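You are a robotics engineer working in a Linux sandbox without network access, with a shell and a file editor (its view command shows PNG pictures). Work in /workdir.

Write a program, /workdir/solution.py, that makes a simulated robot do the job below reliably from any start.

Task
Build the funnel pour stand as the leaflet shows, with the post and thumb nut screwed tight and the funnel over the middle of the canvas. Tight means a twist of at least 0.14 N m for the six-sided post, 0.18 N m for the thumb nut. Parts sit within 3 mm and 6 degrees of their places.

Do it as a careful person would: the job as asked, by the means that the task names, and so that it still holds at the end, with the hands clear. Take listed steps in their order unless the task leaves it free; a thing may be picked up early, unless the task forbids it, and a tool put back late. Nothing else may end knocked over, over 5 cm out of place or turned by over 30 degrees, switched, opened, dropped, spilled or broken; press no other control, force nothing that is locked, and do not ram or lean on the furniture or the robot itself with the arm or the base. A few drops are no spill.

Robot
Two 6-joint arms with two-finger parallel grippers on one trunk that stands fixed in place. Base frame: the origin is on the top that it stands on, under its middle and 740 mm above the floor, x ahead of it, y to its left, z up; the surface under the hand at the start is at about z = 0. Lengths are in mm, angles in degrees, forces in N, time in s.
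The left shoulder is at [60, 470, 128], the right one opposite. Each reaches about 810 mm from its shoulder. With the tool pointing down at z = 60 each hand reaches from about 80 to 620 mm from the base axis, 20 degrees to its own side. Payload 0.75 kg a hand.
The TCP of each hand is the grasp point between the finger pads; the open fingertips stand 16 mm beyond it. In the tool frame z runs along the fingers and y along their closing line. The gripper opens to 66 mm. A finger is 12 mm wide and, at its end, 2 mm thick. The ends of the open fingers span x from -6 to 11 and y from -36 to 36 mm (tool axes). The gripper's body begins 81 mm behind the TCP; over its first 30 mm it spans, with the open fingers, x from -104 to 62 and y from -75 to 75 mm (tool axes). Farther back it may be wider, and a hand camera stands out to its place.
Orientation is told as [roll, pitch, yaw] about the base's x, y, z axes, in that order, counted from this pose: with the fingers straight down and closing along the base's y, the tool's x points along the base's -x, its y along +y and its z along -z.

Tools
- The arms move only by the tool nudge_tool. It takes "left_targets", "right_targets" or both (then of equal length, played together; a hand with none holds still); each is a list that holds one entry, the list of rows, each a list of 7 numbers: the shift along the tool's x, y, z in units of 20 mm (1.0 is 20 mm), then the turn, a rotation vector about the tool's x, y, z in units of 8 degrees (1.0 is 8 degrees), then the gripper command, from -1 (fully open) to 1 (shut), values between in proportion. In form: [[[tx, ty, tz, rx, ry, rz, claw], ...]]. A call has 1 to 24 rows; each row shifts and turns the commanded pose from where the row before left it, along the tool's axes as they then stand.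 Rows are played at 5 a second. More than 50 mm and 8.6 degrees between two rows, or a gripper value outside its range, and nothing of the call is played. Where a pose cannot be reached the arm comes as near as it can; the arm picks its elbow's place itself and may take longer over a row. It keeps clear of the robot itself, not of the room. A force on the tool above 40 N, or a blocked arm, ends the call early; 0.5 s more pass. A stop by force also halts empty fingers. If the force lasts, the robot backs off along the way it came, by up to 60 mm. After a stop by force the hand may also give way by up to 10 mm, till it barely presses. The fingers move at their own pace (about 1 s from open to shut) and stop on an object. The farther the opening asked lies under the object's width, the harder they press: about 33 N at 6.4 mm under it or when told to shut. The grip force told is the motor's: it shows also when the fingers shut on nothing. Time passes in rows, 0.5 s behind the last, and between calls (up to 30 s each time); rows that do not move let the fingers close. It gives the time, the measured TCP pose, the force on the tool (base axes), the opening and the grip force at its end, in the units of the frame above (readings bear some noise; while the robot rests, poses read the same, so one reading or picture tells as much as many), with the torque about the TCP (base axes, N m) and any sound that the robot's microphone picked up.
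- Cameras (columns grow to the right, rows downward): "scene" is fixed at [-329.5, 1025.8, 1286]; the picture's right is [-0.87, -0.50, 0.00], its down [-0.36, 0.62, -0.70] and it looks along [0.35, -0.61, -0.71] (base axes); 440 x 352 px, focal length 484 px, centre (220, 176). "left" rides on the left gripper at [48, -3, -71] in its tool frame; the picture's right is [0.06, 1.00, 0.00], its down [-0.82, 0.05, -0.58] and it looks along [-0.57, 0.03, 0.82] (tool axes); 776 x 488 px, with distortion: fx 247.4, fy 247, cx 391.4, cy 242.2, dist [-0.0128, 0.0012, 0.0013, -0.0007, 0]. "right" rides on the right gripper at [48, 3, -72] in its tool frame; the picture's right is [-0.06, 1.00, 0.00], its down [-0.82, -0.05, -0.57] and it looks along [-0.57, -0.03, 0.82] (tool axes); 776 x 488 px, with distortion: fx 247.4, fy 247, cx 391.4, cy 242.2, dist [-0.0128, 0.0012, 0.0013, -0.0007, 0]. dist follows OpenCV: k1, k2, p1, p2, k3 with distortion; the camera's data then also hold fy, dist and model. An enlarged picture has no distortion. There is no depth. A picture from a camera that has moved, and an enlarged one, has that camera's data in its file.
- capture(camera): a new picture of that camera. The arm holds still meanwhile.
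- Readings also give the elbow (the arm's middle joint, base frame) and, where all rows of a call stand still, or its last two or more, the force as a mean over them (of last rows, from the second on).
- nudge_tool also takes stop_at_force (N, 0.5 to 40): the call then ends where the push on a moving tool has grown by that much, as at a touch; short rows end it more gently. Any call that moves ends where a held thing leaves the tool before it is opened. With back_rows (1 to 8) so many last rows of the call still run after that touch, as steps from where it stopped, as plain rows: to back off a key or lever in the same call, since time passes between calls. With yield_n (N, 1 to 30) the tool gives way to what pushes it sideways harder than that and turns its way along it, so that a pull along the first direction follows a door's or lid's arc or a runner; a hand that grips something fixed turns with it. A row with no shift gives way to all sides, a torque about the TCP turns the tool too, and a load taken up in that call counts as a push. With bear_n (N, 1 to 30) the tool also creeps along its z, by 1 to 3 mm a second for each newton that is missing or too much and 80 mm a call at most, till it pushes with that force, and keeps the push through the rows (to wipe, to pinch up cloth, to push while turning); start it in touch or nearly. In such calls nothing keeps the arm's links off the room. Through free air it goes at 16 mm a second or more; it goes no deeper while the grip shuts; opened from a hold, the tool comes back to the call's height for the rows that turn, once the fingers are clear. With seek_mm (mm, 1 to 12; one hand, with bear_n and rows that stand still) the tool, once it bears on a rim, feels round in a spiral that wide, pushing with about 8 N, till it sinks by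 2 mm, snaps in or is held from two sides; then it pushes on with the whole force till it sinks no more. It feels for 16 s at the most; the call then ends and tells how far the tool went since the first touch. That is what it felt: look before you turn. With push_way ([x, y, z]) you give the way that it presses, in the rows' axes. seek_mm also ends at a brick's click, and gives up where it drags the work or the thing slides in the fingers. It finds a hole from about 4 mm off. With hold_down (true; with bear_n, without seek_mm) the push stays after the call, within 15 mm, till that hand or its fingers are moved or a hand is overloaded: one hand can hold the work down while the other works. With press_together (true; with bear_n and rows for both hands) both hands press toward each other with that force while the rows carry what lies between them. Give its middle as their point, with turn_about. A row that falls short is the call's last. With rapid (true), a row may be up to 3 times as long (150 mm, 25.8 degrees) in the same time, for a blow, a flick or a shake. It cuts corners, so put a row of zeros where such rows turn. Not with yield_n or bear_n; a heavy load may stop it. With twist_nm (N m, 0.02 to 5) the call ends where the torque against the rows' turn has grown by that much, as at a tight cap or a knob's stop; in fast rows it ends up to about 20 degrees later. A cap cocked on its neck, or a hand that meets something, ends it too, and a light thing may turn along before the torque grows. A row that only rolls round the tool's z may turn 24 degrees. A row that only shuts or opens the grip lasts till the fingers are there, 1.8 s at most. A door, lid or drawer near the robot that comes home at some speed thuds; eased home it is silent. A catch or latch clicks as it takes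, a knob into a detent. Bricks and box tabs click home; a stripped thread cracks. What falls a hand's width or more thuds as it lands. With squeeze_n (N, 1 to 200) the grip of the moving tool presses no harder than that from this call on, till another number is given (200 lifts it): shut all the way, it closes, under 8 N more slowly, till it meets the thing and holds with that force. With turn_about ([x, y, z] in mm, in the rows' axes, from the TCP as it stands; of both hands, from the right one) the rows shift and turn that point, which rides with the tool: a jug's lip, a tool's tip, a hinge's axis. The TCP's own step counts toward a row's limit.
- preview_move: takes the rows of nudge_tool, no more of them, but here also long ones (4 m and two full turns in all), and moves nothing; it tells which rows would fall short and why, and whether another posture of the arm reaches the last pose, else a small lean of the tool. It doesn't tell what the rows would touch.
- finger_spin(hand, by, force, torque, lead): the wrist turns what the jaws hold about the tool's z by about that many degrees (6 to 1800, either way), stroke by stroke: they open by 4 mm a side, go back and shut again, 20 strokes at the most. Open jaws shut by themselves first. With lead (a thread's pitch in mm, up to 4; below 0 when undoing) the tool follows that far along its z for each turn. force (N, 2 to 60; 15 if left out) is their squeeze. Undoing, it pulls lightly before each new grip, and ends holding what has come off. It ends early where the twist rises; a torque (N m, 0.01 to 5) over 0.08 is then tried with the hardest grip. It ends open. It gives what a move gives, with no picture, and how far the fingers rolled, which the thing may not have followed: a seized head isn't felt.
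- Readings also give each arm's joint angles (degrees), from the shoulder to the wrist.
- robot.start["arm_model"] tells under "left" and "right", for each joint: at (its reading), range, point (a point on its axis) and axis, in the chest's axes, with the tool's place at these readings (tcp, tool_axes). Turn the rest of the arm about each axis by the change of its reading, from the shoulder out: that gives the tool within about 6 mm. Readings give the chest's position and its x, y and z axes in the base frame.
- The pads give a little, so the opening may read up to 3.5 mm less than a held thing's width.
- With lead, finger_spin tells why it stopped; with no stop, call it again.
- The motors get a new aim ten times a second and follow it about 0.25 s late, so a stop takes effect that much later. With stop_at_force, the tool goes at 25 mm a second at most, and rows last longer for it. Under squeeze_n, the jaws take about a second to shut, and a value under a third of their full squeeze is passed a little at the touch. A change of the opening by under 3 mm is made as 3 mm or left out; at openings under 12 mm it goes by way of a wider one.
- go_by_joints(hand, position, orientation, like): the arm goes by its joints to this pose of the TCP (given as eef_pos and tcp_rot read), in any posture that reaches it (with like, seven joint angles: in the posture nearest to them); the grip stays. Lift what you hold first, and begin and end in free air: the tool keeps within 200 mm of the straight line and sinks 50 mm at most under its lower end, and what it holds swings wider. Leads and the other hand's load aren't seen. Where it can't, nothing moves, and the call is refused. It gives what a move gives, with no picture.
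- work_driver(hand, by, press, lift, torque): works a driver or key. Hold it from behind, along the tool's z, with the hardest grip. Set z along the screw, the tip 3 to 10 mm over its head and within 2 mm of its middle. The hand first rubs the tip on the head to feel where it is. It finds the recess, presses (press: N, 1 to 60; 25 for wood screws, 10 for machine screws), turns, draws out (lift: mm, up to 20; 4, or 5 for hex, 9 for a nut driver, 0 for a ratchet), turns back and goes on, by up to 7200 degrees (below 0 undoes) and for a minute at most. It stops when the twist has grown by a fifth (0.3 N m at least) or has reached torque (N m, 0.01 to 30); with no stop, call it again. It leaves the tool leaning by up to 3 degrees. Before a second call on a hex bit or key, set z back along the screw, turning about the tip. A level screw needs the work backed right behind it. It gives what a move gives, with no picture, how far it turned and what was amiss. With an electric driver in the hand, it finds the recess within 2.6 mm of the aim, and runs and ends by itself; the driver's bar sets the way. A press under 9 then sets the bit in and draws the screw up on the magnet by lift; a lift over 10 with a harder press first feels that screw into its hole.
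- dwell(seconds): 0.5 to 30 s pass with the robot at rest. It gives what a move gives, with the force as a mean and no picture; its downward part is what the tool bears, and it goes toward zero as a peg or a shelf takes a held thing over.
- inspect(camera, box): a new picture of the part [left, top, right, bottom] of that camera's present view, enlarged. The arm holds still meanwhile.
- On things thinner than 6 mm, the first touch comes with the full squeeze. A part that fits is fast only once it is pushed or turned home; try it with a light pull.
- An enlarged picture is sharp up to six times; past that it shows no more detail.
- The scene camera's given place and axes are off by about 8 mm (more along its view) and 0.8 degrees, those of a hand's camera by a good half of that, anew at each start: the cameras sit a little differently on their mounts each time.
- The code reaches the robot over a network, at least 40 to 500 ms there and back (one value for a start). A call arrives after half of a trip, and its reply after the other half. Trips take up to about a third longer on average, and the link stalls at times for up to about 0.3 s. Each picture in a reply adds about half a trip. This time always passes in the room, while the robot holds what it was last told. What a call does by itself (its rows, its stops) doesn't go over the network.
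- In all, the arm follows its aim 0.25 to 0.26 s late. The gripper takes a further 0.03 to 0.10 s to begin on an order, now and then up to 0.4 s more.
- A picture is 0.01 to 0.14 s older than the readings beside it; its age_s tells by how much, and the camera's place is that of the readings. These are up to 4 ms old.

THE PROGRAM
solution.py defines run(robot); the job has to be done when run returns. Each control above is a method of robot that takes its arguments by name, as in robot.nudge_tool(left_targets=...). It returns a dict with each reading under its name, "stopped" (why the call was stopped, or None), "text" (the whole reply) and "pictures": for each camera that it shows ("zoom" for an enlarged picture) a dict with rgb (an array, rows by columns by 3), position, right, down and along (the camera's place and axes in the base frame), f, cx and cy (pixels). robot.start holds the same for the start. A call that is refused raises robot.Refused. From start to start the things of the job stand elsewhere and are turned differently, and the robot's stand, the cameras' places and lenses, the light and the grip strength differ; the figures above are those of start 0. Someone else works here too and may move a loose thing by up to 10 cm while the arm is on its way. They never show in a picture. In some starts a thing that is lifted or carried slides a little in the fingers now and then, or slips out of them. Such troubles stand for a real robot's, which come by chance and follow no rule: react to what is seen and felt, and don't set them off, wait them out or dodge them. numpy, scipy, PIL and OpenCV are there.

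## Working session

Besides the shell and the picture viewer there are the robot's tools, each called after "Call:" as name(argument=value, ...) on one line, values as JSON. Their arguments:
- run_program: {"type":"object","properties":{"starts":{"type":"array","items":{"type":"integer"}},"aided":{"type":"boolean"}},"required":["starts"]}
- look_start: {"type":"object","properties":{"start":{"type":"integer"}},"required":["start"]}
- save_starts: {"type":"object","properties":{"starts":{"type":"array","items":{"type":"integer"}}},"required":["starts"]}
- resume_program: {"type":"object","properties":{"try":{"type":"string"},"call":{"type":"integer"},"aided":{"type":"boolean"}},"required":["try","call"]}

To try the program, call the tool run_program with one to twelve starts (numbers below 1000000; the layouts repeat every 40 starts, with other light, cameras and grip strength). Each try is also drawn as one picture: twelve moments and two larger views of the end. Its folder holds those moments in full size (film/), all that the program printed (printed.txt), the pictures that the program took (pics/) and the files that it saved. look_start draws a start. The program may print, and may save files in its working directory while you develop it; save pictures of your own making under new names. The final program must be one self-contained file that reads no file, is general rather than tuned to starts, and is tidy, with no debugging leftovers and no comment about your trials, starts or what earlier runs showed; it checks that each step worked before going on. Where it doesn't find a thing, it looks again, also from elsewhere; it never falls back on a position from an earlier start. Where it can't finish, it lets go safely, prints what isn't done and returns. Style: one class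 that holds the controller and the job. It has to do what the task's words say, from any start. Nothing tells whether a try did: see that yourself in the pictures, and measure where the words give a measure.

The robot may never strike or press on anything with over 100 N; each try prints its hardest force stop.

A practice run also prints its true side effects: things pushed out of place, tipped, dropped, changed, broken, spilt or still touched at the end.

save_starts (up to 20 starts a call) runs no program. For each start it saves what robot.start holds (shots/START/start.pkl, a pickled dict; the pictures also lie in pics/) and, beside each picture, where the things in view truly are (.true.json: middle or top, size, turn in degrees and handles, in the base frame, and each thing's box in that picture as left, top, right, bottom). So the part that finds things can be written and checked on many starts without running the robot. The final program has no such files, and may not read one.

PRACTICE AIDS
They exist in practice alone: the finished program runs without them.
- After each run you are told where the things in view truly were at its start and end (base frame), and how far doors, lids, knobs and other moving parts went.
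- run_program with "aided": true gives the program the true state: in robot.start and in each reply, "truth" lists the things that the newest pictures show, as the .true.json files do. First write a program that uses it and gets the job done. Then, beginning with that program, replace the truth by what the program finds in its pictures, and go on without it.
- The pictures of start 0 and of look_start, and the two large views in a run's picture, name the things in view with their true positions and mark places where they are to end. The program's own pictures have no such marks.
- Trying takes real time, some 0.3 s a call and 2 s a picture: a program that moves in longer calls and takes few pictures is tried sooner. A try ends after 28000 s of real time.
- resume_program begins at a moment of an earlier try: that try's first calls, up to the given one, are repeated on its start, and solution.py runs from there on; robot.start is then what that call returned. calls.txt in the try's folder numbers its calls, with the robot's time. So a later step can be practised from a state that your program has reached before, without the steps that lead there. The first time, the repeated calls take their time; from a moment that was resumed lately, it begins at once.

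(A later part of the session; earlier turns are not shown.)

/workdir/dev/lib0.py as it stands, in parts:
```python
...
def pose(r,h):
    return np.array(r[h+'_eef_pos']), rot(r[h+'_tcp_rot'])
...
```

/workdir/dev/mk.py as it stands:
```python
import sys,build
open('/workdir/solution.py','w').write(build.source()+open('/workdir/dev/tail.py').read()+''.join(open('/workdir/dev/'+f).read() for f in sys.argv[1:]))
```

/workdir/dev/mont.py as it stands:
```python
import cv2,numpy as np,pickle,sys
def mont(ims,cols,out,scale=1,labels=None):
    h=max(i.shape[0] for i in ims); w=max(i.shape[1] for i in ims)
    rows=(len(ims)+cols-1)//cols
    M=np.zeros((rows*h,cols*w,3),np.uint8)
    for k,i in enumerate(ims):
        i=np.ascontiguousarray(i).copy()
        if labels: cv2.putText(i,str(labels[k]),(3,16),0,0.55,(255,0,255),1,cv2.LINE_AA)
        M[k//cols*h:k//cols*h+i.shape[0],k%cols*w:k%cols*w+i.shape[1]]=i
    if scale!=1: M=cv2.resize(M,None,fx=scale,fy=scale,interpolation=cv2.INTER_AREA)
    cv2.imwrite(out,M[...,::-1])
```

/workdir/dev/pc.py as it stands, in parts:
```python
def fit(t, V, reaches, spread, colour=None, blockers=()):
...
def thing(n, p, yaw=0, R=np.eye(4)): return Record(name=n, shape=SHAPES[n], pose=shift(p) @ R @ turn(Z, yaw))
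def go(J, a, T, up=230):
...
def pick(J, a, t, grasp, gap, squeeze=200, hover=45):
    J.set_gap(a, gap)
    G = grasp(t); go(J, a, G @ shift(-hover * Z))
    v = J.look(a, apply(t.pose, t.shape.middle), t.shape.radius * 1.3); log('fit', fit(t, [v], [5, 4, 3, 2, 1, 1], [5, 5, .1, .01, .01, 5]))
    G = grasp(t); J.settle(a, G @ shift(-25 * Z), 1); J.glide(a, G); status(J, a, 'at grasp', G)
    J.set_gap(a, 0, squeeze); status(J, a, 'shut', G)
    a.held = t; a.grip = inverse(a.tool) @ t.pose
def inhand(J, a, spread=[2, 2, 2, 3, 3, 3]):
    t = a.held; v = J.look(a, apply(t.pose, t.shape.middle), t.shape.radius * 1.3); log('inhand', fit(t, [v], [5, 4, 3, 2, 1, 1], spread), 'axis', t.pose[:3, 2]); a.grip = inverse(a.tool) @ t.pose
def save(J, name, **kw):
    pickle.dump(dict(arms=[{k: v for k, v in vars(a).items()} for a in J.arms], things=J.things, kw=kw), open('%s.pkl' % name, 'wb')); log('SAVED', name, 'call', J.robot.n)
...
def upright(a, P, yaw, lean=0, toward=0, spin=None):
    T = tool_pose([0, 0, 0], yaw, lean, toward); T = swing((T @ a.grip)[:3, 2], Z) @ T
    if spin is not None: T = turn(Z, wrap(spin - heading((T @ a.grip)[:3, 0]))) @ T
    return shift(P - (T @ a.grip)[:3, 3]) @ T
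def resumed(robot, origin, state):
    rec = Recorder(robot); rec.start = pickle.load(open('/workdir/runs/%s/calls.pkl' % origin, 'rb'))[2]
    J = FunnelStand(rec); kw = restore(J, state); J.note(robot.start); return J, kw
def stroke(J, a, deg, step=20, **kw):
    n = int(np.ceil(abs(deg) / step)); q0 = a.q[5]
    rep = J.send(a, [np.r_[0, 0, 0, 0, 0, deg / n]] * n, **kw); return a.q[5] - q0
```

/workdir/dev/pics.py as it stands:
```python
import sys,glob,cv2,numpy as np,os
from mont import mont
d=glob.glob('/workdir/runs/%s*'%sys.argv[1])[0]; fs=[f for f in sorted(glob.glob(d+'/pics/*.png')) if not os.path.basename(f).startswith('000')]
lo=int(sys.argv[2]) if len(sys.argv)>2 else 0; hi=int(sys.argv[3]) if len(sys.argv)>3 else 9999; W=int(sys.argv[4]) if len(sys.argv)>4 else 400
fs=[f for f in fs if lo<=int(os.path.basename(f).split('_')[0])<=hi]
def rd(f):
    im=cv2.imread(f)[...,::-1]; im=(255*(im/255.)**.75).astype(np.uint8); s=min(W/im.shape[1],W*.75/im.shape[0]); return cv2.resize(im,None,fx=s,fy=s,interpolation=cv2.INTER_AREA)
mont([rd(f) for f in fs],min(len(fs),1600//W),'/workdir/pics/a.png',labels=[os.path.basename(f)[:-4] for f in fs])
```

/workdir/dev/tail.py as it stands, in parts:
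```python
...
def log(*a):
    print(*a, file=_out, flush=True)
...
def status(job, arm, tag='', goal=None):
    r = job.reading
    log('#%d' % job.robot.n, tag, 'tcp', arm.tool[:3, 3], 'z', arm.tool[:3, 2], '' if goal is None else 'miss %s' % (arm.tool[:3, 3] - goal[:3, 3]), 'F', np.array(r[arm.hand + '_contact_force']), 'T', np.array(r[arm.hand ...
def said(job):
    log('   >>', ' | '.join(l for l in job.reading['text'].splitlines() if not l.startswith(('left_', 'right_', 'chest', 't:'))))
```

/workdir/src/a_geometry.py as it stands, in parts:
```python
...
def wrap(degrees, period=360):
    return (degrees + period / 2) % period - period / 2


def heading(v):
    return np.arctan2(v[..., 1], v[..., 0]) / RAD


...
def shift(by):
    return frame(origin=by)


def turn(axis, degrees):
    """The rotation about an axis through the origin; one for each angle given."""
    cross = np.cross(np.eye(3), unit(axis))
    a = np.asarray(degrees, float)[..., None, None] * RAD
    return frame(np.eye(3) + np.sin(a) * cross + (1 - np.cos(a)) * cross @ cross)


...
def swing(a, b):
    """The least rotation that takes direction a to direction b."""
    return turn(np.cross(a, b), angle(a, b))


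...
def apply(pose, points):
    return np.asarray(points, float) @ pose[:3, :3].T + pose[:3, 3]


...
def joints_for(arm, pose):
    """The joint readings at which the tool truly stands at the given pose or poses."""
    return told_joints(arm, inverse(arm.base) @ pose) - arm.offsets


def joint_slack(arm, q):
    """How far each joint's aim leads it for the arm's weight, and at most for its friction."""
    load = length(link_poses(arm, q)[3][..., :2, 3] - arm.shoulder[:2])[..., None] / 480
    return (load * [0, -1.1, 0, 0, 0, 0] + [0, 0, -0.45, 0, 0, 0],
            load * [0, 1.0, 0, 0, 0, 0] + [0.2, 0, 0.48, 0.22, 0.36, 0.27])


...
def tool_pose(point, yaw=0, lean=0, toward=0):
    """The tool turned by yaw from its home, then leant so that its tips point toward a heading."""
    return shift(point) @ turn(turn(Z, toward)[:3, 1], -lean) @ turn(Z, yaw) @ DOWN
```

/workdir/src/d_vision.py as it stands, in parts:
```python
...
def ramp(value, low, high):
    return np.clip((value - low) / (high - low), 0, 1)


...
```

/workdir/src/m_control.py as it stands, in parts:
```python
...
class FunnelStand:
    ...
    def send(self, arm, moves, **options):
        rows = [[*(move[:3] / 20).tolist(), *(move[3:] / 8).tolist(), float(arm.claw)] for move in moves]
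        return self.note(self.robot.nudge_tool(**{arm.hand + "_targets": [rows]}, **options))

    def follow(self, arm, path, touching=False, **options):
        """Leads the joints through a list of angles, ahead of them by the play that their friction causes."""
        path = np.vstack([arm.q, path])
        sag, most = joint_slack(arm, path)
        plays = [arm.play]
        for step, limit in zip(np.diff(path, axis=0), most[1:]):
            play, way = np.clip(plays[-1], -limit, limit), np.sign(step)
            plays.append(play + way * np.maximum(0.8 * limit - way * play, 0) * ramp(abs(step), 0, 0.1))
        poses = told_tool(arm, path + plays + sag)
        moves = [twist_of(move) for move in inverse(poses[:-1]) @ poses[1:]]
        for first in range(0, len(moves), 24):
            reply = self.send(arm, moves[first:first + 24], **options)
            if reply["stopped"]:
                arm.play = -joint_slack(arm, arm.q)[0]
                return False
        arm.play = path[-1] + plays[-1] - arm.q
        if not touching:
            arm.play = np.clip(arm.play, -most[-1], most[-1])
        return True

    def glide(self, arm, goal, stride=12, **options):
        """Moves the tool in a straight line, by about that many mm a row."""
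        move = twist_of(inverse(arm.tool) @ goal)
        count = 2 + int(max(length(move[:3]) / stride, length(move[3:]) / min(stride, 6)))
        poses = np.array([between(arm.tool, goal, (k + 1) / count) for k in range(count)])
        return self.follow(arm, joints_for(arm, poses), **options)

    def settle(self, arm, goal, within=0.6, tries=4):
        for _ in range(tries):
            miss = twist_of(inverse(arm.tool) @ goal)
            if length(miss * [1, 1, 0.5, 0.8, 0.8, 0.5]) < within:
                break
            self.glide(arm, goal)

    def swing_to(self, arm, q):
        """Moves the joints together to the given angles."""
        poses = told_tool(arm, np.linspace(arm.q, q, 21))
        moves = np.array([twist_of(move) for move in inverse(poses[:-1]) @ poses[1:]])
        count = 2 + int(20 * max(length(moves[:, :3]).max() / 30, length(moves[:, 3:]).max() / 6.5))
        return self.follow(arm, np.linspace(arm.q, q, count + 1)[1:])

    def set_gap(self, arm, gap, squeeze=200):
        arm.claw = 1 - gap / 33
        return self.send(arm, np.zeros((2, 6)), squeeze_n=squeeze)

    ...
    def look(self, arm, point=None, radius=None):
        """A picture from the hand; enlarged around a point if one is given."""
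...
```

```bash
cd /workdir; cat runs/018*/out.txt | sed 's/tcp .* miss/miss/'
```

```text
[  60.     33.93   49.84    3.86   95.11 -131.85]
#5 over miss [-0.23 -0.15 18.66] F [1.5 2.3 3. ] T [-0.27  0.25 -0.01] gap 9.2 32.9
#6 over miss [ 0.16  0.13 13.93] F [-1.4 -4.3  0. ] T [-0.27  0.15  0.05] gap 9.2 33.0
#7 down miss [-0.43 -0.02  5.33] F [11.8 20.9  0.4] T [-0.38  0.34 -0.02] gap 9.2 33.1
#8 down miss [-0.43 -0.12  5.24] F [11.3 20.7  2.4] T [-0.38  0.37 -0.02] gap 9.2 33.6
SAVED a call 10
#11 turned 269 miss [ 0.59 -1.41  4.22] F [ 3.5  6.  -4. ] T [ 0.2  -0.24  0.01] gap 9.2 32.9
#12  open miss [ 0.59 -1.31  4.52] F [ 3.9  5.6 -3.7] T [0.1  0.01 0.03] gap 20.2 0.0
#14  shut miss [ 1.27 -0.6   7.99] F [4.6 7.7 0.3] T [-0.25 -0.03 -0.02] gap 9.2 33.3
#15 turned 270 miss [ 0.38 -0.79  7.11] F [-0.8 -1.4 -1.5] T [-0.25  0.32  0.02] gap 9.4 32.7
#16  open miss [ 0.07 -0.4   7.57] F [-2.7 -2.3 -5. ] T [ 0.25 -0.27 -0.04] gap 20.4 0.0
#18  shut miss [ 0.38 -0.79  9.29] F [ 3.9  5.4 -0.4] T [-0.13  0.01 -0.02] gap 9.4 33.4
#19 turned 269 miss [ 0.59 -0.99  8.71] F [ 9.8 15.3  5.3] T [-0.51  0.16  0.04] gap 9.4 33.0
#20  open miss [ 0.38 -0.59  8.88] F [3.8 8.2 1.3] T [-0.24  0.04  0.03] gap 20.4 0.1
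#22  shut miss [ 0.68 -0.79  9.5 ] F [4.9 9.4 0.5] T [-0.29  0.06 -0.07] gap 9.4 33.2
#23 turned 270 miss [ 0.39 -0.89  8.91] F [-2.  -2.1  0.5] T [-0.34  0.13  0.08] gap 9.4 33.2
#24  open miss [ 0.08 -0.69  9.09] F [ 3.5  5.  -0.6] T [-0.28  0.    0.04] gap 20.4 0.0
#26  shut miss [ 0.59 -1.18 10.42] F [6.5 8.6 1.7] T [-0.38  0.05 -0.01] gap 9.4 33.0
#27 turned 270 miss [ 0.39 -0.88  9.72] F [ 8.8 14.5  7.8] T [-0.5   0.3   0.06] gap 9.4 33.1
#28  open miss [0.47 0.02 9.88] F [ 6.9 10.1  2.1] T [-0.33  0.09  0.01] gap 20.4 0.1
#30  shut miss [ 0.59 -0.87 10.44] F [ 2.2  1.5 -0.2] T [0.08 0.02 0.  ] gap 9.4 32.8
#31 turned 269 miss [ 0.08 -0.26 10.84] F [ 0.7 -1.2  0.2] T [-0.03  0.16  0.13] gap 9.2 32.8
#32  open miss [ 0.38 -0.36 10.84] F [5.5 9.9 2.5] T [-0.25  0.25  0.05] gap 20.2 0.0
#34  shut miss [ 0.49 -0.87 10.45] F [3.6 6.4 0.2] T [-0.2   0.14 -0.03] gap 9.2 33.4
#35 turned 269 miss [ 0.38 -0.46 11.43] F [-2.8 -4.8  0.1] T [ 0.25 -0.17  0.06] gap 9.4 33.6
#36  open miss [ 0.78 -0.16 11.04] F [ 3.   4.  -0.3] T [-0.02  0.11  0.02] gap 20.2 0.1
#38  shut miss [ 0.69 -1.06 12.05] F [2.9 2.9 0.7] T [-0.01  0.12  0.01] gap 9.2 32.9
#39 turned 269 miss [ 0.3  -0.96 12.45] F [-0.2  0.4  0.7] T [-0.36  0.27  0.06] gap 9.4 33.3
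#40  open miss [ 0.38 -0.36 12.54] F [-4.6 -9.4 -5. ] T [ 0.28 -0.22  0.01] gap 20.2 0.0
#42  shut miss [ 0.99 -1.16 12.66] F [-2.  -4.5  0.1] T [ 0.07 -0.19 -0.03] gap 9.2 32.8
```

```bash
cd /workdir/dev; cat > p6.py <<'E'
def run(robot):
    J, kw = resumed(robot, '017_start39', '018_start39/a'); L, R = J.arms; R.play *= 0; R.held = None
    P = np.array([310.3, -11.4, 8.]); J.set_gap(R, 34)
    G = lambda d: tool_pose(P + (74 + d) * Z, 145)
    J.swing_to(R, joints_for(R, G(55))); J.settle(R, G(20), 1); J.glide(R, G(6), stride=4); J.glide(R, G(0), stride=3); status(J, R, 'at hex', G(0)); J.look(R)
    J.set_gap(R, 0); status(J, R, 'shut', G(0)); q0 = R.q[5]; total = 0
    for k in range(22):
        d = 2 if k < 14 else 5; total += d
        rep = J.send(R, [np.r_[0, 0, 0, 0, 0, d]] + [np.zeros(6)] * 3)
        log(total, 'turned %.1f' % (R.q[5] - q0), rep['right_wrist_torque'], 'gap', R.gap, rep['right_grasp_force'], rep.get('sound'))
    said(J); J.look(R); J.set_gap(R, 34); status(J, R, 'open', G(0))
E
python3 mk.py pc.py p6.py; tail -8 ../runs/018_start39/calls.txt
```

```text
83 167.9 s nudge_tool
84 169.3 s nudge_tool
85 172.8 s nudge_tool
86 174.2 s nudge_tool
87 175.7 s nudge_tool
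88 177.7 s nudge_tool
89 178.9 s dwell
90 179.1 s capture
```

Call:
resume_program(try="018_start39", call=89)

```text
start 39: the program ran to its end; ended at 229 s after 35 calls; force stops 0; side effects: fs post is still touched; picture: runs/019_start39/film.png
truly, at the start (base frame, mm): drip pan middle [305.0, 10.0, 11.0], turned -90.0 degrees; canvas riser middle [352.0, 229.0, 21.0], turned -71.0 degrees; canvas riser middle [393.0, 322.0, 21.0], turned 126.0 degrees; canvas riser middle [358.0, 174.0, 21.0], turned 178.0 degrees; small canvas middle [275.0, 275.0, 49.0], turned -90.0 degrees; spacer sleeve middle [416.0, -262.0, 31.0], turned 179.0 degrees; ring arm middle [285.0, -300.0, 16.0], turned -90.0 degrees; pouring funnel middle [439.0, -111.0, 20.0], turned 169.0 degrees; funnel divider middle [288.0, -225.0, 28.0], turned -119.0 degrees; six-sided post middle [405.0, -335.0, 82.0], turned 90.0 degrees; thumb nut middle [183.0, -232.0, 11.0], turned -86.0 degrees; funnel board middle [315.0, -255.0, 31.0], turned -90.0 degrees; funnel stand leaflet middle [585.0, 10.0, 133.0], turned -90.0 degrees; riser board middle [315.0, 275.0, 21.0], turned -90.0 degrees; red painting t-shirt middle [256.0, -529.0, 35.0], its own corners (two of the hem, then the upper outer ends) [[196.0, -553.0, 1.0], [247.0, -506.0, 1.0], [362.0, -540.0, 1.0], [280.0, -568.0, 1.0]], the middle of its top edge [272.0, -550.0, 77.0], 17% lying open
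truly, at the end (base frame, mm): drip pan middle [230.0, -11.0, 11.0], turned -90.0 degrees; canvas riser middle [352.0, 229.0, 21.0], turned -71.0 degrees; canvas riser middle [393.0, 322.0, 21.0], turned 126.0 degrees; canvas riser middle [358.0, 174.0, 21.0], turned 178.0 degrees; canvas riser middle [211.0, 177.0, 21.0], turned 51.0 degrees; small canvas middle [275.0, 275.0, 49.0], turned -90.0 degrees; ring arm middle [284.0, -300.0, 16.0], turned -90.0 degrees; pouring funnel middle [439.0, -111.0, 20.0], turned 169.0 degrees; funnel divider middle [288.0, -225.0, 28.0], turned -119.0 degrees; six-sided post middle [310.0, -12.0, 84.0], turned -80.0 degrees; thumb nut middle [183.0, -232.0, 11.0], turned -86.0 degrees; funnel board middle [315.0, -255.0, 31.0], turned -90.0 degrees; riser board middle [315.0, 275.0, 21.0], turned -90.0 degrees; funnel stand leaflet middle [585.0, 10.0, 133.0], turned -90.0 degrees; yellow towel middle [285.0, 536.0, 22.0], its own corners [[229.0, 580.0, 1.0], [191.0, 496.0, 28.0], [217.0, 469.0, 1.0], [425.0, 474.0, 3.0]], 28% lying open
```

```bash
cd /workdir; cat runs/019*/out.txt | sed 's/tcp .* miss/miss/'
```

```text
#7 at hex miss [ 0.52  0.14 -1.35] F [0.6 1.4 5.9] T [-0.33  0.14  0.04] gap 34.2 0.1
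#10 shut miss [ 0.45 -0.85 -1.91] F [-3.4 -6.1  5.2] T [-0.13  0.25  0.01] gap 20.4 33.1
2 turned 0.7 [-0.4, 0.23, 0.25] gap 20.4 32.8 None
4 turned 2.5 [-0.16, 0.15, 0.25] gap 20.4 32.8 None
6 turned 4.5 [-0.39, 0.3, 0.27] gap 20.4 33.1 None
8 turned 6.5 [-0.23, 0.14, 0.26] gap 20.4 32.2 None
10 turned 8.0 [-0.44, 0.33, 0.32] gap 20.4 32.6 None
12 turned 10.1 [-0.43, 0.31, 0.27] gap 20.4 33.4 None
14 turned 12.1 [-0.33, 0.23, 0.32] gap 20.4 33.2 None
16 turned 14.0 [-0.19, 0.2, 0.31] gap 20.4 32.9 None
18 turned 15.4 [-0.39, 0.26, 0.42] gap 20.4 32.5 None
20 turned 16.6 [-0.33, 0.28, 0.55] gap 20.4 32.6 None
22 turned 18.2 [-0.47, 0.32, 0.65] gap 20.4 33.3 None
24 turned 19.8 [0.34, -0.3, 0.65] gap 20.6 33.8 None
26 turned 21.9 [0.14, -0.4, 0.59] gap 20.8 33.5 None
28 turned 24.2 [0.18, -0.44, 0.57] gap 21.2 32.6 None
33 turned 29.1 [-0.13, -0.48, 0.62] gap 21.8 33.2 None
38 turned 33.6 [-0.47, -0.49, 0.61] gap 22.2 33.1 None
43 turned 38.7 [-1.21, -0.49, 0.73] gap 22.6 32.7 None
48 turned 43.4 [-1.65, -0.42, 0.78] gap 22.8 32.9 None
53 turned 48.7 [-3.07, 0.31, 0.76] gap 22.4 32.9 None
58 turned 57.6 [-1.01, -0.29, 0.11] gap 22.0 32.1 None
63 turned 62.2 [-0.6, -0.17, 0.11] gap 21.6 32.9 None
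68 turned 67.6 [0.09, -0.23, 0.0] gap 20.8 33.2 None
   >> right joints allow a turn about the tool's z of: [190.0, -150.0]
#35 open miss [-0.32 -1.14 -1.68] F [ -8.  -12.7   2.3] T [ 0.62 -0.43 -0.01] gap 33.8 0.0
```

```bash
cd /workdir
python3 - <<'E'
s=open('src/a_geometry.py').read()
s=s.replace('load * [0, 1.0, 0, 0, 0, 0] + [0.2, 0, 0.48, 0.22, 0.36, 0.27]','load * [0, 0.85, 0, 0, 0, 0] + [0.15, 0, 0.38, 0.15, 0.27, 0.2]')
open('src/a_geometry.py','w').write(s)
s=open('src/m_control.py').read()
s=s.replace('''            plays.append(play + way * np.maximum(0.8 * limit - way * play, 0) * ramp(abs(step), 0, 0.1))''','''            plays.append(play + (way * limit - play) * ramp(abs(step), 0, 0.08))''')
s=s.replace('''            arm.play = np.clip(arm.play, -most[-1], most[-1])
''','''            sliding = way * (arm.q - path[max(0, len(path) - 4)]) > 0.1
            arm.play = np.where(sliding, way * limit, np.clip(arm.play, -limit, limit))
''')
open('src/m_control.py','w').write(s)
E
cat >> dev/pc.py <<'E'
def lower(J, a, G, mouth, depth=5):
    for off in [(0, 0), (0, 0), (1.2, 0), (-1.2, 0), (0, 1.2), (0, -1.2)]:
        at = lambda h: shift([*off, h]) @ G
        J.settle(a, at(mouth + 11), 1.0)
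        for h in (7, 3.5): J.glide(a, at(mouth + h), stride=3); status(J, a, 'over %s' % (mouth + h), G)
        J.glide(a, at(mouth - depth), stride=3, touching=True); status(J, a, 'down %s' % (mouth - depth), G)
        if a.tool[2, 3] - G[2, 3] < mouth - depth / 2: return True
        J.glide(a, shift(12 * Z) @ a.tool, stride=4)
def drop(J, a, gap, up=45):
    J.glide(a, a.tool); J.set_gap(a, gap); status(J, a, 'open'); a.held = None; J.glide(a, a.tool @ shift(-up * Z), stride=8)
E
cat > dev/p7.py <<'E'
def run(robot):
    J, kw = resumed(robot, '017_start39', '018_start39/a'); L, R = J.arms; R.play *= 0; R.held = None; R.claw = 0
    P = np.array([310.3, -11.4, 8.]); J.glide(R, shift(110 * Z) @ R.tool); J.set_gap(R, 66)
    post = thing('post', P, -170); V = []
    for yaw, d in ((20, [-25, -15, 0]), (100, [0, -30, 0])): J.swing_to(R, joints_for(R, tool_pose(P + d + 185 * Z, yaw))); V.append(J.look(R, P + 120 * Z, 45))
    log('post', fit(post, V, [4, 3, 2, 1, 1], [2, 2, 1, .5, .5, 3]), apply(post.pose, [0, 0, 151])); P = apply(post.pose, [0, 0, 151]) - 151 * Z
    t = thing('sleeve', [416, -262, 6])
    pick(J, R, t, lambda t: tool_pose(t.pose[:3, 3] + 36 * Z, 20), 32, 20); J.glide(R, shift(60 * Z) @ R.tool); inhand(J, R)
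    G = upright(R, P + 68 * Z, 60); go(J, R, shift(100 * Z) @ G, 215); J.look(R, P + 150 * Z, 40)
    lower(J, R, G, 83)
    for h in (70, 62, 50, 30, 10, -2): J.glide(R, shift((G[2, 3] + h - R.tool[2, 3]) * Z) @ R.tool, stride=4, touching=True); status(J, R, 'down %d' % h, G)
    drop(J, R, 34, 80); save(J, 'a', P=P)
    t = thing('ring arm', [345.5, -300, 6], 180)
    pick(J, R, t, lambda t: tool_pose(t.pose[:3, 3] + 21 * Z, wrap(heading(t.pose[:3, 0]) + 180)), 38, 200); J.glide(R, shift(60 * Z) @ R.tool); inhand(J, R)
    G = upright(R, P + 118 * Z, 0, spin=180); go(J, R, shift(50 * Z) @ G, 215); J.look(R, P + 150 * Z, 40)
    lower(J, R, G, 33)
    for h in (20, 12, 5, -2): J.glide(R, shift((G[2, 3] + h - R.tool[2, 3]) * Z) @ R.tool, stride=4, touching=True); status(J, R, 'down %d' % h, G)
    inhand(J, R); log(heading(t.pose[:3, 0])); drop(J, R, 38, 50); ring = t
    v = J.look(R, apply(t.pose, t.shape.middle), 80); log('ring', fit(t, [v], [4, 3, 2, 1, 1], [1, 1, 1, 1, 1, 3]), t.pose[:3, 3], heading(t.pose[:3, 0]))
    t = thing('nut', [187.3, -231.5, 4.5], 5, turn(Y, -29))
    pick(J, R, t, lambda t: t.pose @ tool_pose(20 * Z, -5), 44, 200); J.glide(R, shift(60 * Z) @ R.tool); inhand(J, R)
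    G = upright(R, P + 138 * Z, 190); go(J, R, shift(30 * Z) @ G, 215); J.look(R, P + 150 * Z, 40)
    lower(J, R, G, 13); J.glide(R, shift(-4 * Z) @ R.tool, touching=True); status(J, R, 'pushed', G); save(J, 'b', P=P, ring=ring, G=G)
    for k in range(9):
        d = stroke(J, R, 270, twist_nm=0.25); status(J, R, 'turned %.0f' % d, G)
        J.set_gap(R, 38); R.play *= 0
        if d < 250: break
        stroke(J, R, -d); J.settle(R, shift(2 * Z) @ G, 1); J.set_gap(R, 0); status(J, R, ' shut', G)
    R.held = None; J.glide(R, shift(30 * Z) @ R.tool); J.swing_to(R, joints_for(R, tool_pose(P + [-40, 0, 200], 0))); t = ring
    v = J.look(R); log('ring', fit(t, [v], [8, 6, 4, 3, 2, 1, 1], [1, 1, 1, 1, 1, 9]), t.pose[:3, 3], heading(t.pose[:3, 0]))
E
cd dev; python3 mk.py pc.py p7.py; tail -2 ../runs/019*/calls.txt
```

```text
123 227.8 s capture
124 229.3 s nudge_tool
```

Call:
resume_program(try="019_start39", call=124)

```text
start 39: the program ran to its end; ended at 416 s after 118 calls; force stops 0; side effects: none; picture: runs/020_start39/film.png
truly, at the start (base frame, mm): drip pan middle [305.0, 10.0, 11.0], turned -90.0 degrees; canvas riser middle [352.0, 229.0, 21.0], turned -71.0 degrees; canvas riser middle [393.0, 322.0, 21.0], turned 126.0 degrees; canvas riser middle [358.0, 174.0, 21.0], turned 178.0 degrees; small canvas middle [275.0, 275.0, 49.0], turned -90.0 degrees; spacer sleeve middle [416.0, -262.0, 31.0], turned 179.0 degrees; ring arm middle [285.0, -300.0, 16.0], turned -90.0 degrees; pouring funnel middle [439.0, -111.0, 20.0], turned 169.0 degrees; funnel divider middle [288.0, -225.0, 28.0], turned -119.0 degrees; six-sided post middle [405.0, -335.0, 82.0], turned 90.0 degrees; thumb nut middle [183.0, -232.0, 11.0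], turned -86.0 degrees; funnel board middle [315.0, -255.0, 31.0], turned -90.0 degrees; funnel stand leaflet middle [585.0, 10.0, 133.0], turned -90.0 degrees; riser board middle [315.0, 275.0, 21.0], turned -90.0 degrees; red painting t-shirt middle [256.0, -529.0, 35.0], its own corners (two of the hem, then the upper outer ends) [[196.0, -553.0, 1.0], [247.0, -506.0, 1.0], [362.0, -540.0, 1.0], [280.0, -568.0, 1.0]], the middle of its top edge [272.0, -550.0, 77.0], 17% lying open
truly, at the end (base frame, mm): drip pan middle [230.0, -11.0, 11.0], turned -90.0 degrees; canvas riser middle [352.0, 229.0, 21.0], turned -71.0 degrees; canvas riser middle [393.0, 322.0, 21.0], turned 126.0 degrees; canvas riser middle [358.0, 174.0, 21.0], turned 178.0 degrees; canvas riser middle [211.0, 177.0, 21.0], turned 51.0 degrees; small canvas middle [275.0, 275.0, 49.0], turned -90.0 degrees; spacer sleeve middle [310.0, -11.0, 101.0], turned -142.0 degrees; ring arm middle [250.0, -11.0, 133.0], turned -90.0 degrees; pouring funnel middle [439.0, -111.0, 20.0], turned 169.0 degrees; funnel divider middle [288.0, -225.0, 28.0], turned -119.0 degrees; six-sided post middle [310.0, -12.0, 84.0], turned -80.0 degrees; thumb nut middle [183.0, -235.0, 11.0], turned -75.0 degrees; riser board middle [315.0, 275.0, 21.0], turned -90.0 degrees; funnel board middle [315.0, -255.0, 31.0], turned -90.0 degrees; yellow towel middle [285.0, 536.0, 22.0], its own corners [[229.0, 580.0, 1.0], [191.0, 496.0, 28.0], [217.0, 469.0, 1.0], [425.0, 474.0, 3.0]], 28% lying open; funnel stand leaflet middle [585.0, 10.0, 133.0], turned -90.0 degrees
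```

```bash
cd /workdir; cat runs/020*/out.txt | sed 's/tcp .* miss/miss/'; cd dev; python3 pics.py 020
```

```text
post [-0.45 -0.17  0.67  0.03 -0.04 -0.06] [309.8  -11.62 159.67]
fit [0.43 0.1  0.13 0.   0.   0.16]
#17 at grasp miss [0.   1.04 0.24] F [1.7 1.1 4.5] T [-0.16  0.32 -0.05] gap 31.8 0.1
#18 shut miss [-0.81  0.95 -1.57] F [-2.2 -1.5  2. ] T [ 0.1  -0.04 -0.06] gap 17.6 18.6
inhand [-0.78  1.29  0.63 -0.29 -0.23  0.57] axis [-0.    0.01  1.  ]
#31 over 90 miss [-0.36 -0.53 90.29] F [ 6.7  9.2 -1.1] T [-0.33  0.09  0.01] gap 17.6 18.6
#32 over 86.5 miss [ 0.65  1.36 90.1 ] F [13.2 22.2  8.4] T [-0.36  0.14  0.01] gap 17.6 18.3
#33 down 78 miss [-0.2  -0.16 77.88] F [12.4 21.9  6.2] T [-0.27  0.25  0.05] gap 17.6 17.7
#34 down 70 miss [-0.24 -0.22 69.98] F [13.1 22.6  6. ] T [-0.32  0.25  0.06] gap 17.6 18.5
#35 down 62 miss [-0.68 -0.58 63.  ] F [12.6 22.   5.9] T [-0.28  0.24  0.01] gap 17.6 19.2
#36 down 50 miss [-0.34 -0.65 52.41] F [11.3 19.7  5. ] T [-0.26  0.21  0.03] gap 17.6 18.4
#37 down 30 miss [-0.33 -0.64 32.65] F [10.1 15.8  1.9] T [-0.22  0.24  0.01] gap 17.6 18.8
#38 down 10 miss [-0.4  -0.29  9.97] F [2.1 2.7 5. ] T [-0.39  0.21  0.02] gap 17.6 18.4
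#39 down -2 miss [-0.25  0.19  0.17] F [ 4.1  7.  11.7] T [-0.51  0.19  0.04] gap 17.8 18.5
#41 open tcp [309.99 -11.33 108.83] z [ 0.02  0.03 -1.  ]  F [-1.2 -1.1  4.1] T [-0.4   0.18  0.06] gap 33.6 0.2
SAVED a call 42
fit [ 0.09  0.17  0.07  0.   -0.   -0.08]
#50 at grasp miss [-0.13 -0.1   1.39] F [0.5 0.8 4.2] T [-0.2   0.28  0.03] gap 37.6 0.1
#51 shut miss [-0.39 -0.05  0.53] F [0.  0.  7.4] T [-0.11  0.4   0.04] gap 22.8 32.9
inhand [ 0.16  0.28 -0.64  0.08 -0.53 -0.13] axis [-0.01 -0.    1.  ]
#61 over 40 miss [ 0.27 -0.19 41.1 ] F [13.4 22.7  6.5] T [-0.4   0.07  0.  ] gap 22.8 33.0
#62 over 36.5 miss [-0.58 -0.01 34.68] F [-1.8 -2.2 -0.2] T [0.05 0.06 0.02] gap 22.8 32.4
#63 down 28 miss [ 0.43 -0.17 31.23] F [11.7 21.9  4.5] T [-0.32  0.08 -0.01] gap 22.8 32.6
#69 over 40 miss [-2.03  0.52 39.75] F [11.3 18.4  6.2] T [-0.35  0.17  0.06] gap 22.8 32.9
#70 over 36.5 miss [ 0.18 -0.01 36.57] F [10.8 19.2  5.9] T [-0.3   0.17  0.02] gap 22.8 33.2
#71 down 28 miss [ 0.43  0.32 28.33] F [ 1.5  2.9 -3.5] T [ 0.25 -0.27 -0.05] gap 22.8 33.0
#72 down 20 miss [ 0.77 -0.16 19.22] F [12.9 22.4  4.7] T [-0.31  0.19  0.01] gap 22.8 33.2
#73 down 12 miss [ 0.6  -0.22 11.51] F [10.7 18.1  2.7] T [-0.29  0.22 -0.02] gap 22.8 33.4
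#74 down 5 miss [ 0.92 -0.26  4.33] F [11.7 20.6  3.8] T [-0.28  0.18  0.01] gap 22.8 33.2
#75 down -2 miss [ 0.72  0.02 -0.37] F [10.5 18.5  4.6] T [-0.32  0.16  0.  ] gap 22.8 32.9
inhand [ 0.11  0.02 -0.36 -0.39 -0.1   0.  ] axis [-0. -0.  1.]
179.99433466279112
#79 open tcp [309.68 -11.89 148.19] z [-0.01  0.01 -1.  ]  F [ 7.5 13.3  2.7] T [-0.29  0.06  0.  ] gap 37.8 0.1
ring [ 0.07 -0.18 -1.88 -0.   -2.13  0.03] [310.64 -11.67 126.69] -179.9824232388977
fit [ 0.03 -0.1   0.43 -0.   -0.   -0.  ]
#91 at grasp miss [ 0.04 -0.2   0.47] F [-2.1  1.5  5.3] T [-0.29 -0.05 -0.22] gap 43.8 0.1
#92 shut miss [ 0.13 -0.39 -0.04] F [-0.1 -1.3  3.2] T [ 0.06 -0.01  0.03] gap 28.8 33.2
  #93 nudge_tool STOP stopped in row 6 (right hand): the held thing left the tool; the commanded pose is now the measured one
inhand [ 1.59 -0.21 -1.08 -0.35  5.1   0.98] axis [-0.4  -0.    0.91]
#103 over 20 miss [-0.3  -0.27 21.79] F [ 8.3 11.7  1.6] T [-0.06  0.1   0.05] gap 0.0 23.0
#104 over 16.5 miss [-0.66  0.25 15.35] F [12.3 20.5  6.2] T [-0.39  0.1   0.05] gap 0.0 23.4
#105 down 8 miss [-0.51  0.86  7.73] F [14.  23.9  6.7] T [-0.34  0.15  0.04] gap 0.0 22.9
#106 pushed miss [-0.48  0.94  7.33] F [11.6 20.2  7.2] T [-0.37  0.16  0.02] gap 0.0 23.1
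SAVED b call 106
#107 turned 270 miss [ 0.02  0.85 10.19] F [5.5 8.9 2.8] T [-0.22  0.08  0.02] gap 0.0 22.6
#112  shut miss [1.13 0.1  1.49] F [4.4 6.1 6.1] T [-0.11  0.11  0.04] gap 6.8 33.0
  #113 nudge_tool STOP stopped in row 5 (right hand): the held thing left the tool; the commanded pose is now the measured one
#113 turned 66 miss [ 6.27 -4.35  0.32] F [-0.9 -3.4 -2.7] T [ 0.21 -0.11 -0.04] gap 0.0 25.8
ring [ 0.01  0.31 -0.38  0.13 -0.7  -0.17] [310.73 -11.52 127.06] 179.84609142408507
```

View /workdir/pics/a.png

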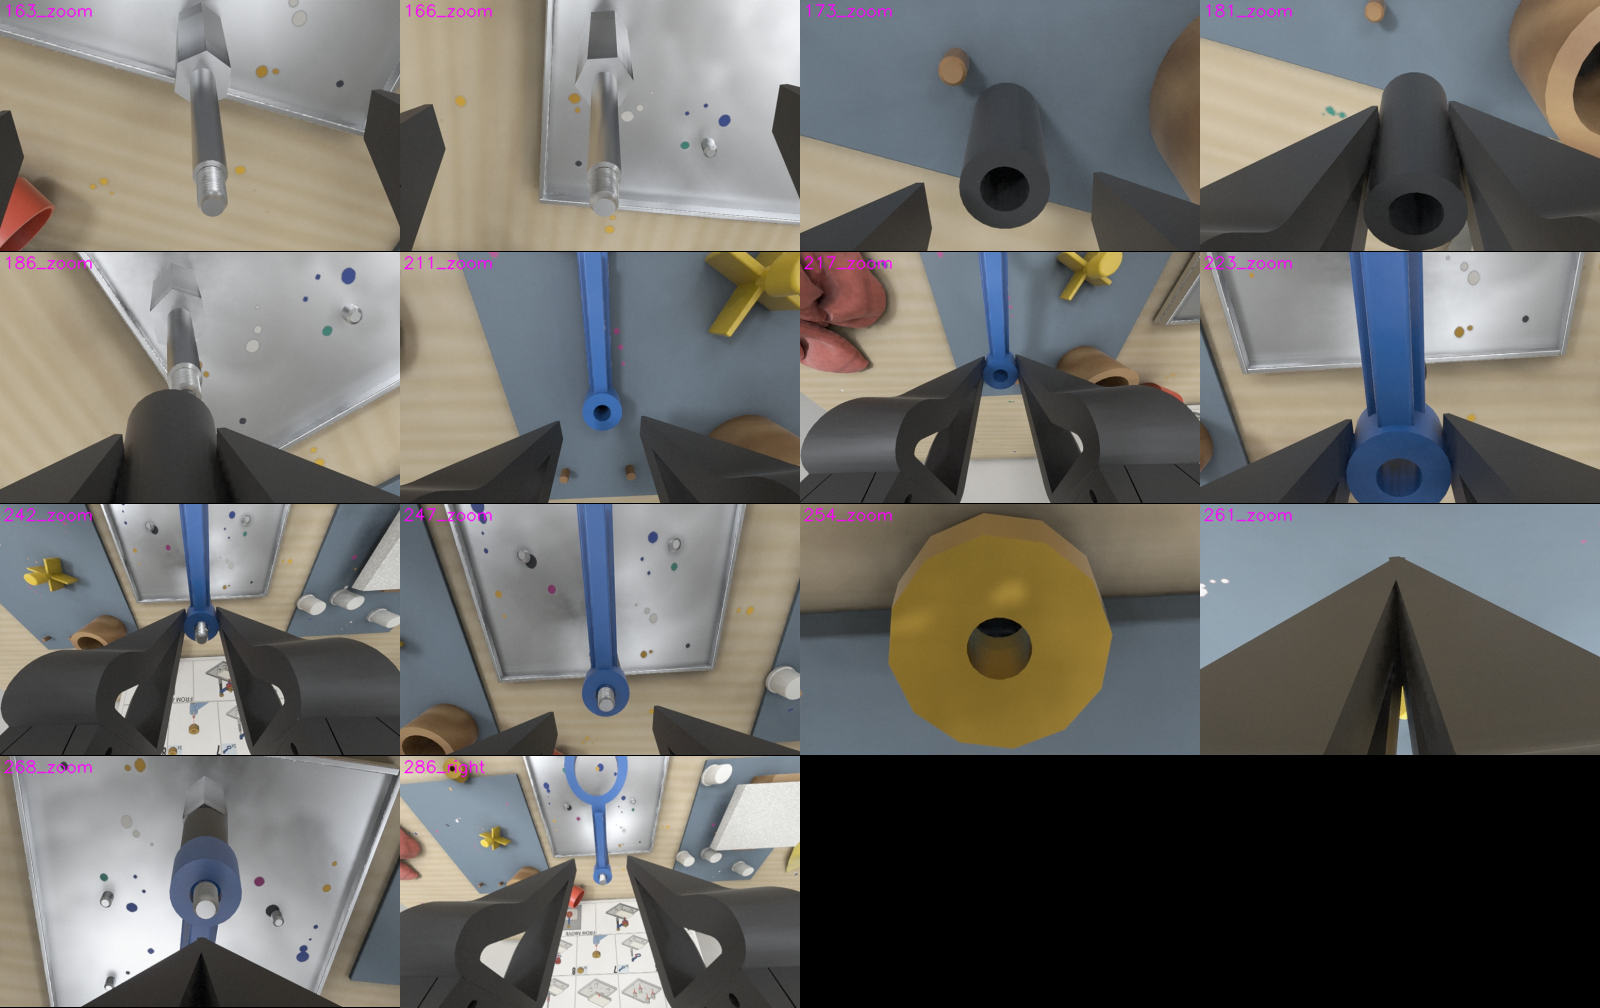

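```bash
cd /workdir/dev; tail -2 ../runs/020*/calls.txt; cat > p8.py <<'E'
def run(robot):
    J, kw = resumed(robot, '017_start39', '020_start39/b'); L, R = J.arms; R.play *= 0; R.held = None; R.claw = 0
    P = kw['P']; ring = kw['ring']
    t = thing('nut', [187.3, -234.5, 4.5], -6, turn(Y, -29))
    go(J, R, tool_pose([180, -234, 70], 0)); v = J.look(R, t.pose[:3, 3], 35); log(fit(t, [v], [6, 5, 4, 3, 2, 1, 1], [3, 3, 1, 5, 5, 15]), t.pose[:3, 2])
    pick(J, R, t, lambda t: shift(t.pose[:3, 3]) @ swing(Z, t.pose[:3, 2]) @ tool_pose(19 * Z, 0), 44, 200); J.look(R, t.pose[:3, 3], 35); J.glide(R, shift(60 * Z) @ R.tool); inhand(J, R)
    G = upright(R, P + 138 * Z, 190); go(J, R, shift(30 * Z) @ G, 215); J.look(R, P + 150 * Z, 40)
    lower(J, R, G, 13); J.glide(R, shift(-4 * Z) @ R.tool, touching=True); status(J, R, 'pushed', G); save(J, 'b', P=P, ring=ring, G=G)
    for k in range(12):
        d = stroke(J, R, 270, twist_nm=0.25); status(J, R, 'turned %.0f' % d, G); R.play *= 0
        if d < 250: break
        J.set_gap(R, 38); stroke(J, R, -d); J.settle(R, shift(2 * Z) @ G, 1); J.set_gap(R, 0); status(J, R, ' shut', G)
    for k in range(10):
        rep = J.send(R, [np.r_[0, 0, 0, 0, 0, 3]] + [np.zeros(6)] * 3); log('turned %.1f' % R.q[5], rep['right_wrist_torque'], 'gap', R.gap)
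    J.set_gap(R, 40); R.held = None; J.glide(R, shift(30 * Z) @ R.tool); J.swing_to(R, joints_for(R, tool_pose(P + [-40, 0, 200], 0))); t = ring
    v = J.look(R); log('ring', fit(t, [v], [8, 6, 4, 3, 2, 1, 1], [1, 1, 1, 1, 1, 9]), t.pose[:3, 3], heading(t.pose[:3, 0])); save(J, 'c', P=P, ring=ring)
E
python3 mk.py pc.py p8.py
```

```text
241 415.9 s dwell
242 416.2 s capture
```

Call:
resume_program(try="020_start39", call=241)

```text
start 39: the program ran to its end; ended at 540 s after 80 calls; force stops 0; side effects: none; picture: runs/021_start39/film.png
truly, at the start (base frame, mm): drip pan middle [305.0, 10.0, 11.0], turned -90.0 degrees; canvas riser middle [352.0, 229.0, 21.0], turned -71.0 degrees; canvas riser middle [393.0, 322.0, 21.0], turned 126.0 degrees; canvas riser middle [358.0, 174.0, 21.0], turned 178.0 degrees; small canvas middle [275.0, 275.0, 49.0], turned -90.0 degrees; spacer sleeve middle [416.0, -262.0, 31.0], turned 179.0 degrees; ring arm middle [285.0, -300.0, 16.0], turned -90.0 degrees; pouring funnel middle [439.0, -111.0, 20.0], turned 169.0 degrees; funnel divider middle [288.0, -225.0, 28.0], turned -119.0 degrees; six-sided post middle [405.0, -335.0, 82.0], turned 90.0 degrees; thumb nut middle [183.0, -232.0, 11.0], turned -86.0 degrees; funnel board middle [315.0, -255.0, 31.0], turned -90.0 degrees; funnel stand leaflet middle [585.0, 10.0, 133.0], turned -90.0 degrees; riser board middle [315.0, 275.0, 21.0], turned -90.0 degrees; red painting t-shirt middle [256.0, -529.0, 35.0], its own corners (two of the hem, then the upper outer ends) [[196.0, -553.0, 1.0], [247.0, -506.0, 1.0], [362.0, -540.0, 1.0], [280.0, -568.0, 1.0]], the middle of its top edge [272.0, -550.0, 77.0], 17% lying open
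truly, at the end (base frame, mm): drip pan middle [232.0, -11.0, 11.0], turned -90.0 degrees; canvas riser middle [352.0, 229.0, 21.0], turned -71.0 degrees; canvas riser middle [393.0, 322.0, 21.0], turned 126.0 degrees; canvas riser middle [358.0, 174.0, 21.0], turned 178.0 degrees; canvas riser middle [211.0, 177.0, 21.0], turned 51.0 degrees; small canvas middle [275.0, 275.0, 49.0], turned -90.0 degrees; spacer sleeve middle [312.0, -10.0, 101.0], turned -142.0 degrees; ring arm middle [251.0, -11.0, 133.0], turned -89.0 degrees; pouring funnel middle [439.0, -111.0, 20.0], turned 169.0 degrees; funnel divider middle [288.0, -225.0, 28.0], turned -119.0 degrees; six-sided post middle [312.0, -10.0, 84.0], turned -80.0 degrees; thumb nut middle [248.0, -58.0, 22.0], turned 37.0 degrees; riser board middle [315.0, 275.0, 21.0], turned -90.0 degrees; funnel board middle [315.0, -255.0, 31.0], turned -90.0 degrees; yellow towel middle [285.0, 536.0, 22.0], its own corners [[229.0, 580.0, 1.0], [191.0, 496.0, 28.0], [217.0, 469.0, 1.0], [425.0, 474.0, 3.0]], 28% lying open; funnel stand leaflet middle [585.0, 10.0, 133.0], turned -90.0 degrees
```

```bash
cd /workdir; cat runs/021*/out.txt | sed 's/tcp .* miss/miss/'; cd dev; python3 pics.py 021
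```

```text
[ 0.94  0.36  0.04 -0.02 -1.19 -1.62] [-0.5   0.01  0.86]
fit [ 0.14  0.14 -0.    0.    0.    1.01]
#13 at grasp miss [0.19 0.58 0.09] F [-1.   1.9  5.4] T [-0.3  -0.07 -0.21] gap 44.0 0.1
#14 shut miss [ 0.7  -0.14 -0.63] F [-0.8  0.6  4.6] T [-0.26 -0.19 -0.08] gap 0.0 22.3
inhand [ 0.43  0.17  1.69  0.42 -0.2   0.34] axis [-0.51 -0.    0.86]
#27 over 20 miss [-0.76  0.72 19.58] F [ 7.9 13.7  2.5] T [-0.26  0.24  0.02] gap 0.0 22.1
#28 over 16.5 miss [ 0.65  0.19 16.16] F [11.9 20.4  5.7] T [-0.3   0.24 -0.03] gap 0.0 22.7
#29 down 8 miss [ 0.83 -0.85 11.97] F [11.2 17.7  8.1] T [-0.28  0.22  0.02] gap 0.0 22.6
#32 over 20 miss [-0.46  0.33 19.5 ] F [-2.3 -3.3  2.8] T [-0.34  0.14  0.02] gap 0.0 22.5
#33 over 16.5 miss [-0.23 -0.61 18.38] F [12.5 21.1  6.2] T [-0.42  0.07  0.01] gap 0.0 22.7
#34 down 8 miss [ 0.4  -0.45 11.89] F [ 9.9 18.5  8.7] T [-0.3   0.24  0.04] gap 0.0 22.4
#37 over 20 miss [ 1.04 -0.77 21.02] F [12.  22.1  5.8] T [-0.27  0.2   0.  ] gap 0.0 22.7
#38 over 16.5 miss [ 1.06  0.5  16.99] F [11.6 21.5  6. ] T [-0.37  0.11  0.02] gap 0.0 22.4
#39 down 8 miss [ 0.79 -0.35 12.1 ] F [3.6 6.7 1.5] T [-0.09  0.19  0.  ] gap 0.0 22.6
#43 over 20 miss [-3.04  0.65 20.96] F [12.7 21.5  6.1] T [-0.27  0.23  0.02] gap 0.0 22.6
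#44 over 16.5 miss [-0.82 -0.72 17.35] F [10.4 18.5  4.9] T [-0.38  0.08  0.  ] gap 0.0 22.7
#45 down 8 miss [-0.78 -0.97 11.88] F [11.9 17.9  6.8] T [-0.28  0.24  0.08] gap 0.0 22.2
#48 over 20 miss [-0.87  1.33 20.37] F [12.8 21.2  6.8] T [-0.36  0.11 -0.02] gap 0.0 22.4
#49 over 16.5 miss [ 0.54  1.51 16.3 ] F [-2.8 -4.7  0.4] T [-0.07 -0.04 -0.06] gap 0.0 23.0
#50 down 8 miss [ 0.77  0.77 11.91] F [11.6 19.9  6.9] T [-0.27  0.25  0.05] gap 0.0 22.6
#55 over 20 miss [ 1.05 -1.06 23.94] F [10.  15.2  5.4] T [-0.29  0.26  0.05] gap 0.0 23.1
#56 over 16.5 miss [ 0.2  -1.34 14.01] F [12.4 21.6  5.8] T [-0.38  0.11 -0.02] gap 0.0 22.6
#57 down 8 miss [-0.68 -0.85 11.82] F [10.4 18.8  8.2] T [-0.36  0.17  0.01] gap 0.0 22.6
#59 pushed miss [-1.43 -0.1  20.07] F [13.5 21.9  5.3] T [-0.3   0.28  0.05] gap 0.0 22.7
SAVED b call 59
#60 turned 270 miss [-2.01 -0.11 19.45] F [ 4.4  7.3 -0.9] T [ 0.   -0.08  0.02] gap 0.0 22.1
#64  shut miss [ 0.42 -0.39  2.44] F [2.9 5.3 5. ] T [-0.23  0.17 -0.01] gap 6.8 33.0
  #65 nudge_tool STOP stopped in row 8 (right hand): the held thing left the tool; the commanded pose is now the measured one
#65 turned 148 miss [-4.49 -5.64  2.99] F [-4.2 -7.3 -3.1] T [ 0.16 -0.2  -0.04] gap 0.0 25.9
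turned 18.3 [0.41, -0.05, 0.0] gap 0.0
turned 21.2 [-0.36, 0.08, 0.05] gap 0.0
turned 24.2 [0.15, 0.05, 0.03] gap 0.0
turned 27.2 [0.37, -0.1, 0.01] gap 0.0
turned 30.1 [0.4, -0.09, 0.0] gap 0.0
turned 33.3 [0.38, -0.14, 0.04] gap 0.0
turned 36.1 [-0.4, 0.08, 0.09] gap 0.0
turned 39.2 [0.36, -0.07, -0.03] gap 0.0
turned 42.0 [0.18, 0.0, 0.02] gap 0.0
turned 45.2 [-0.39, 0.07, 0.05] gap 0.0
ring [ 1.29  0.66 -0.65  0.08 -0.76  0.61] [312.02 -10.35 126.85] -179.37176498621682
SAVED c call 80
```

View /workdir/pics/a.png

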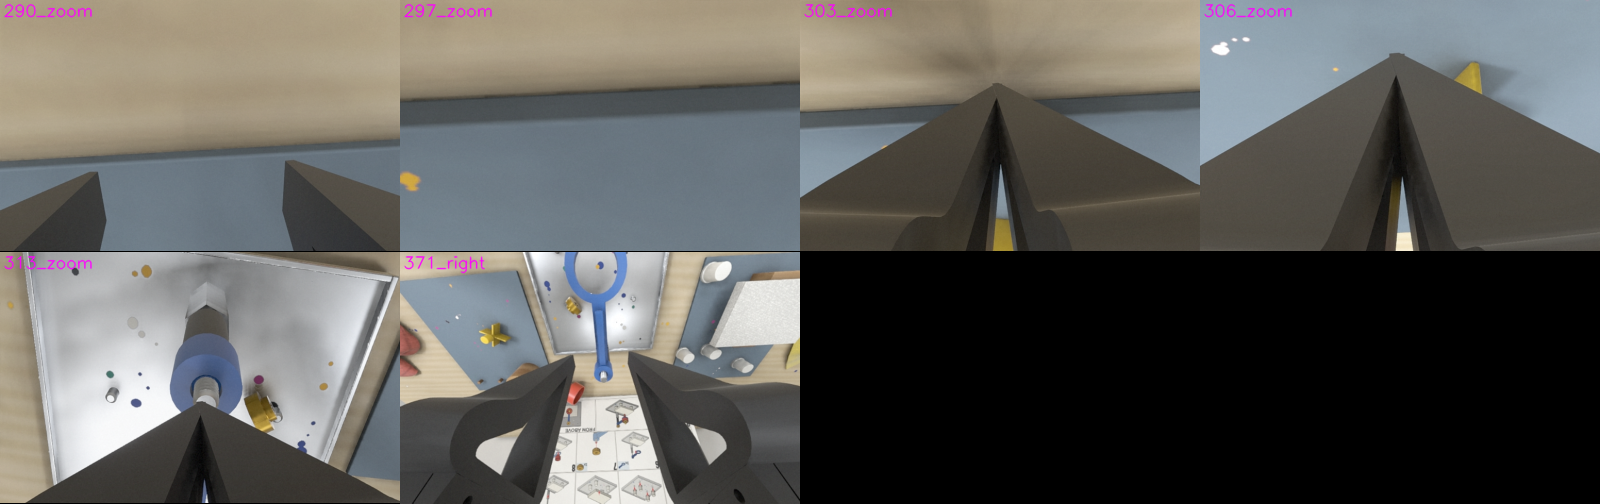

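```bash
cd /workdir/dev; sed -n 203,208p ../runs/020*/calls.txt; python3 - <<'E'
s=open('p8.py').read()
s=s.replace("[187.3, -234.5, 4.5], -6","[187.3, -231.5, 4.5], 5").replace("J.glide(R, shift(60 * Z) @ R.tool); inhand(J, R)","J.glide(R, shift(60 * Z) @ R.tool); assert R.gap > 20; inhand(J, R)").replace("J.look(R, P + 150 * Z, 40)\n","J.look(R, P + 150 * Z, 40); assert R.gap > 20\n")
open('p8.py','w').write(s)
E
python3 mk.py pc.py p8.py
```

```text
203 348.4 s nudge_tool
204 350.7 s nudge_tool
205 352.0 s dwell
206 352.2 s inspect
207 353.7 s nudge_tool
208 355.3 s nudge_tool
```

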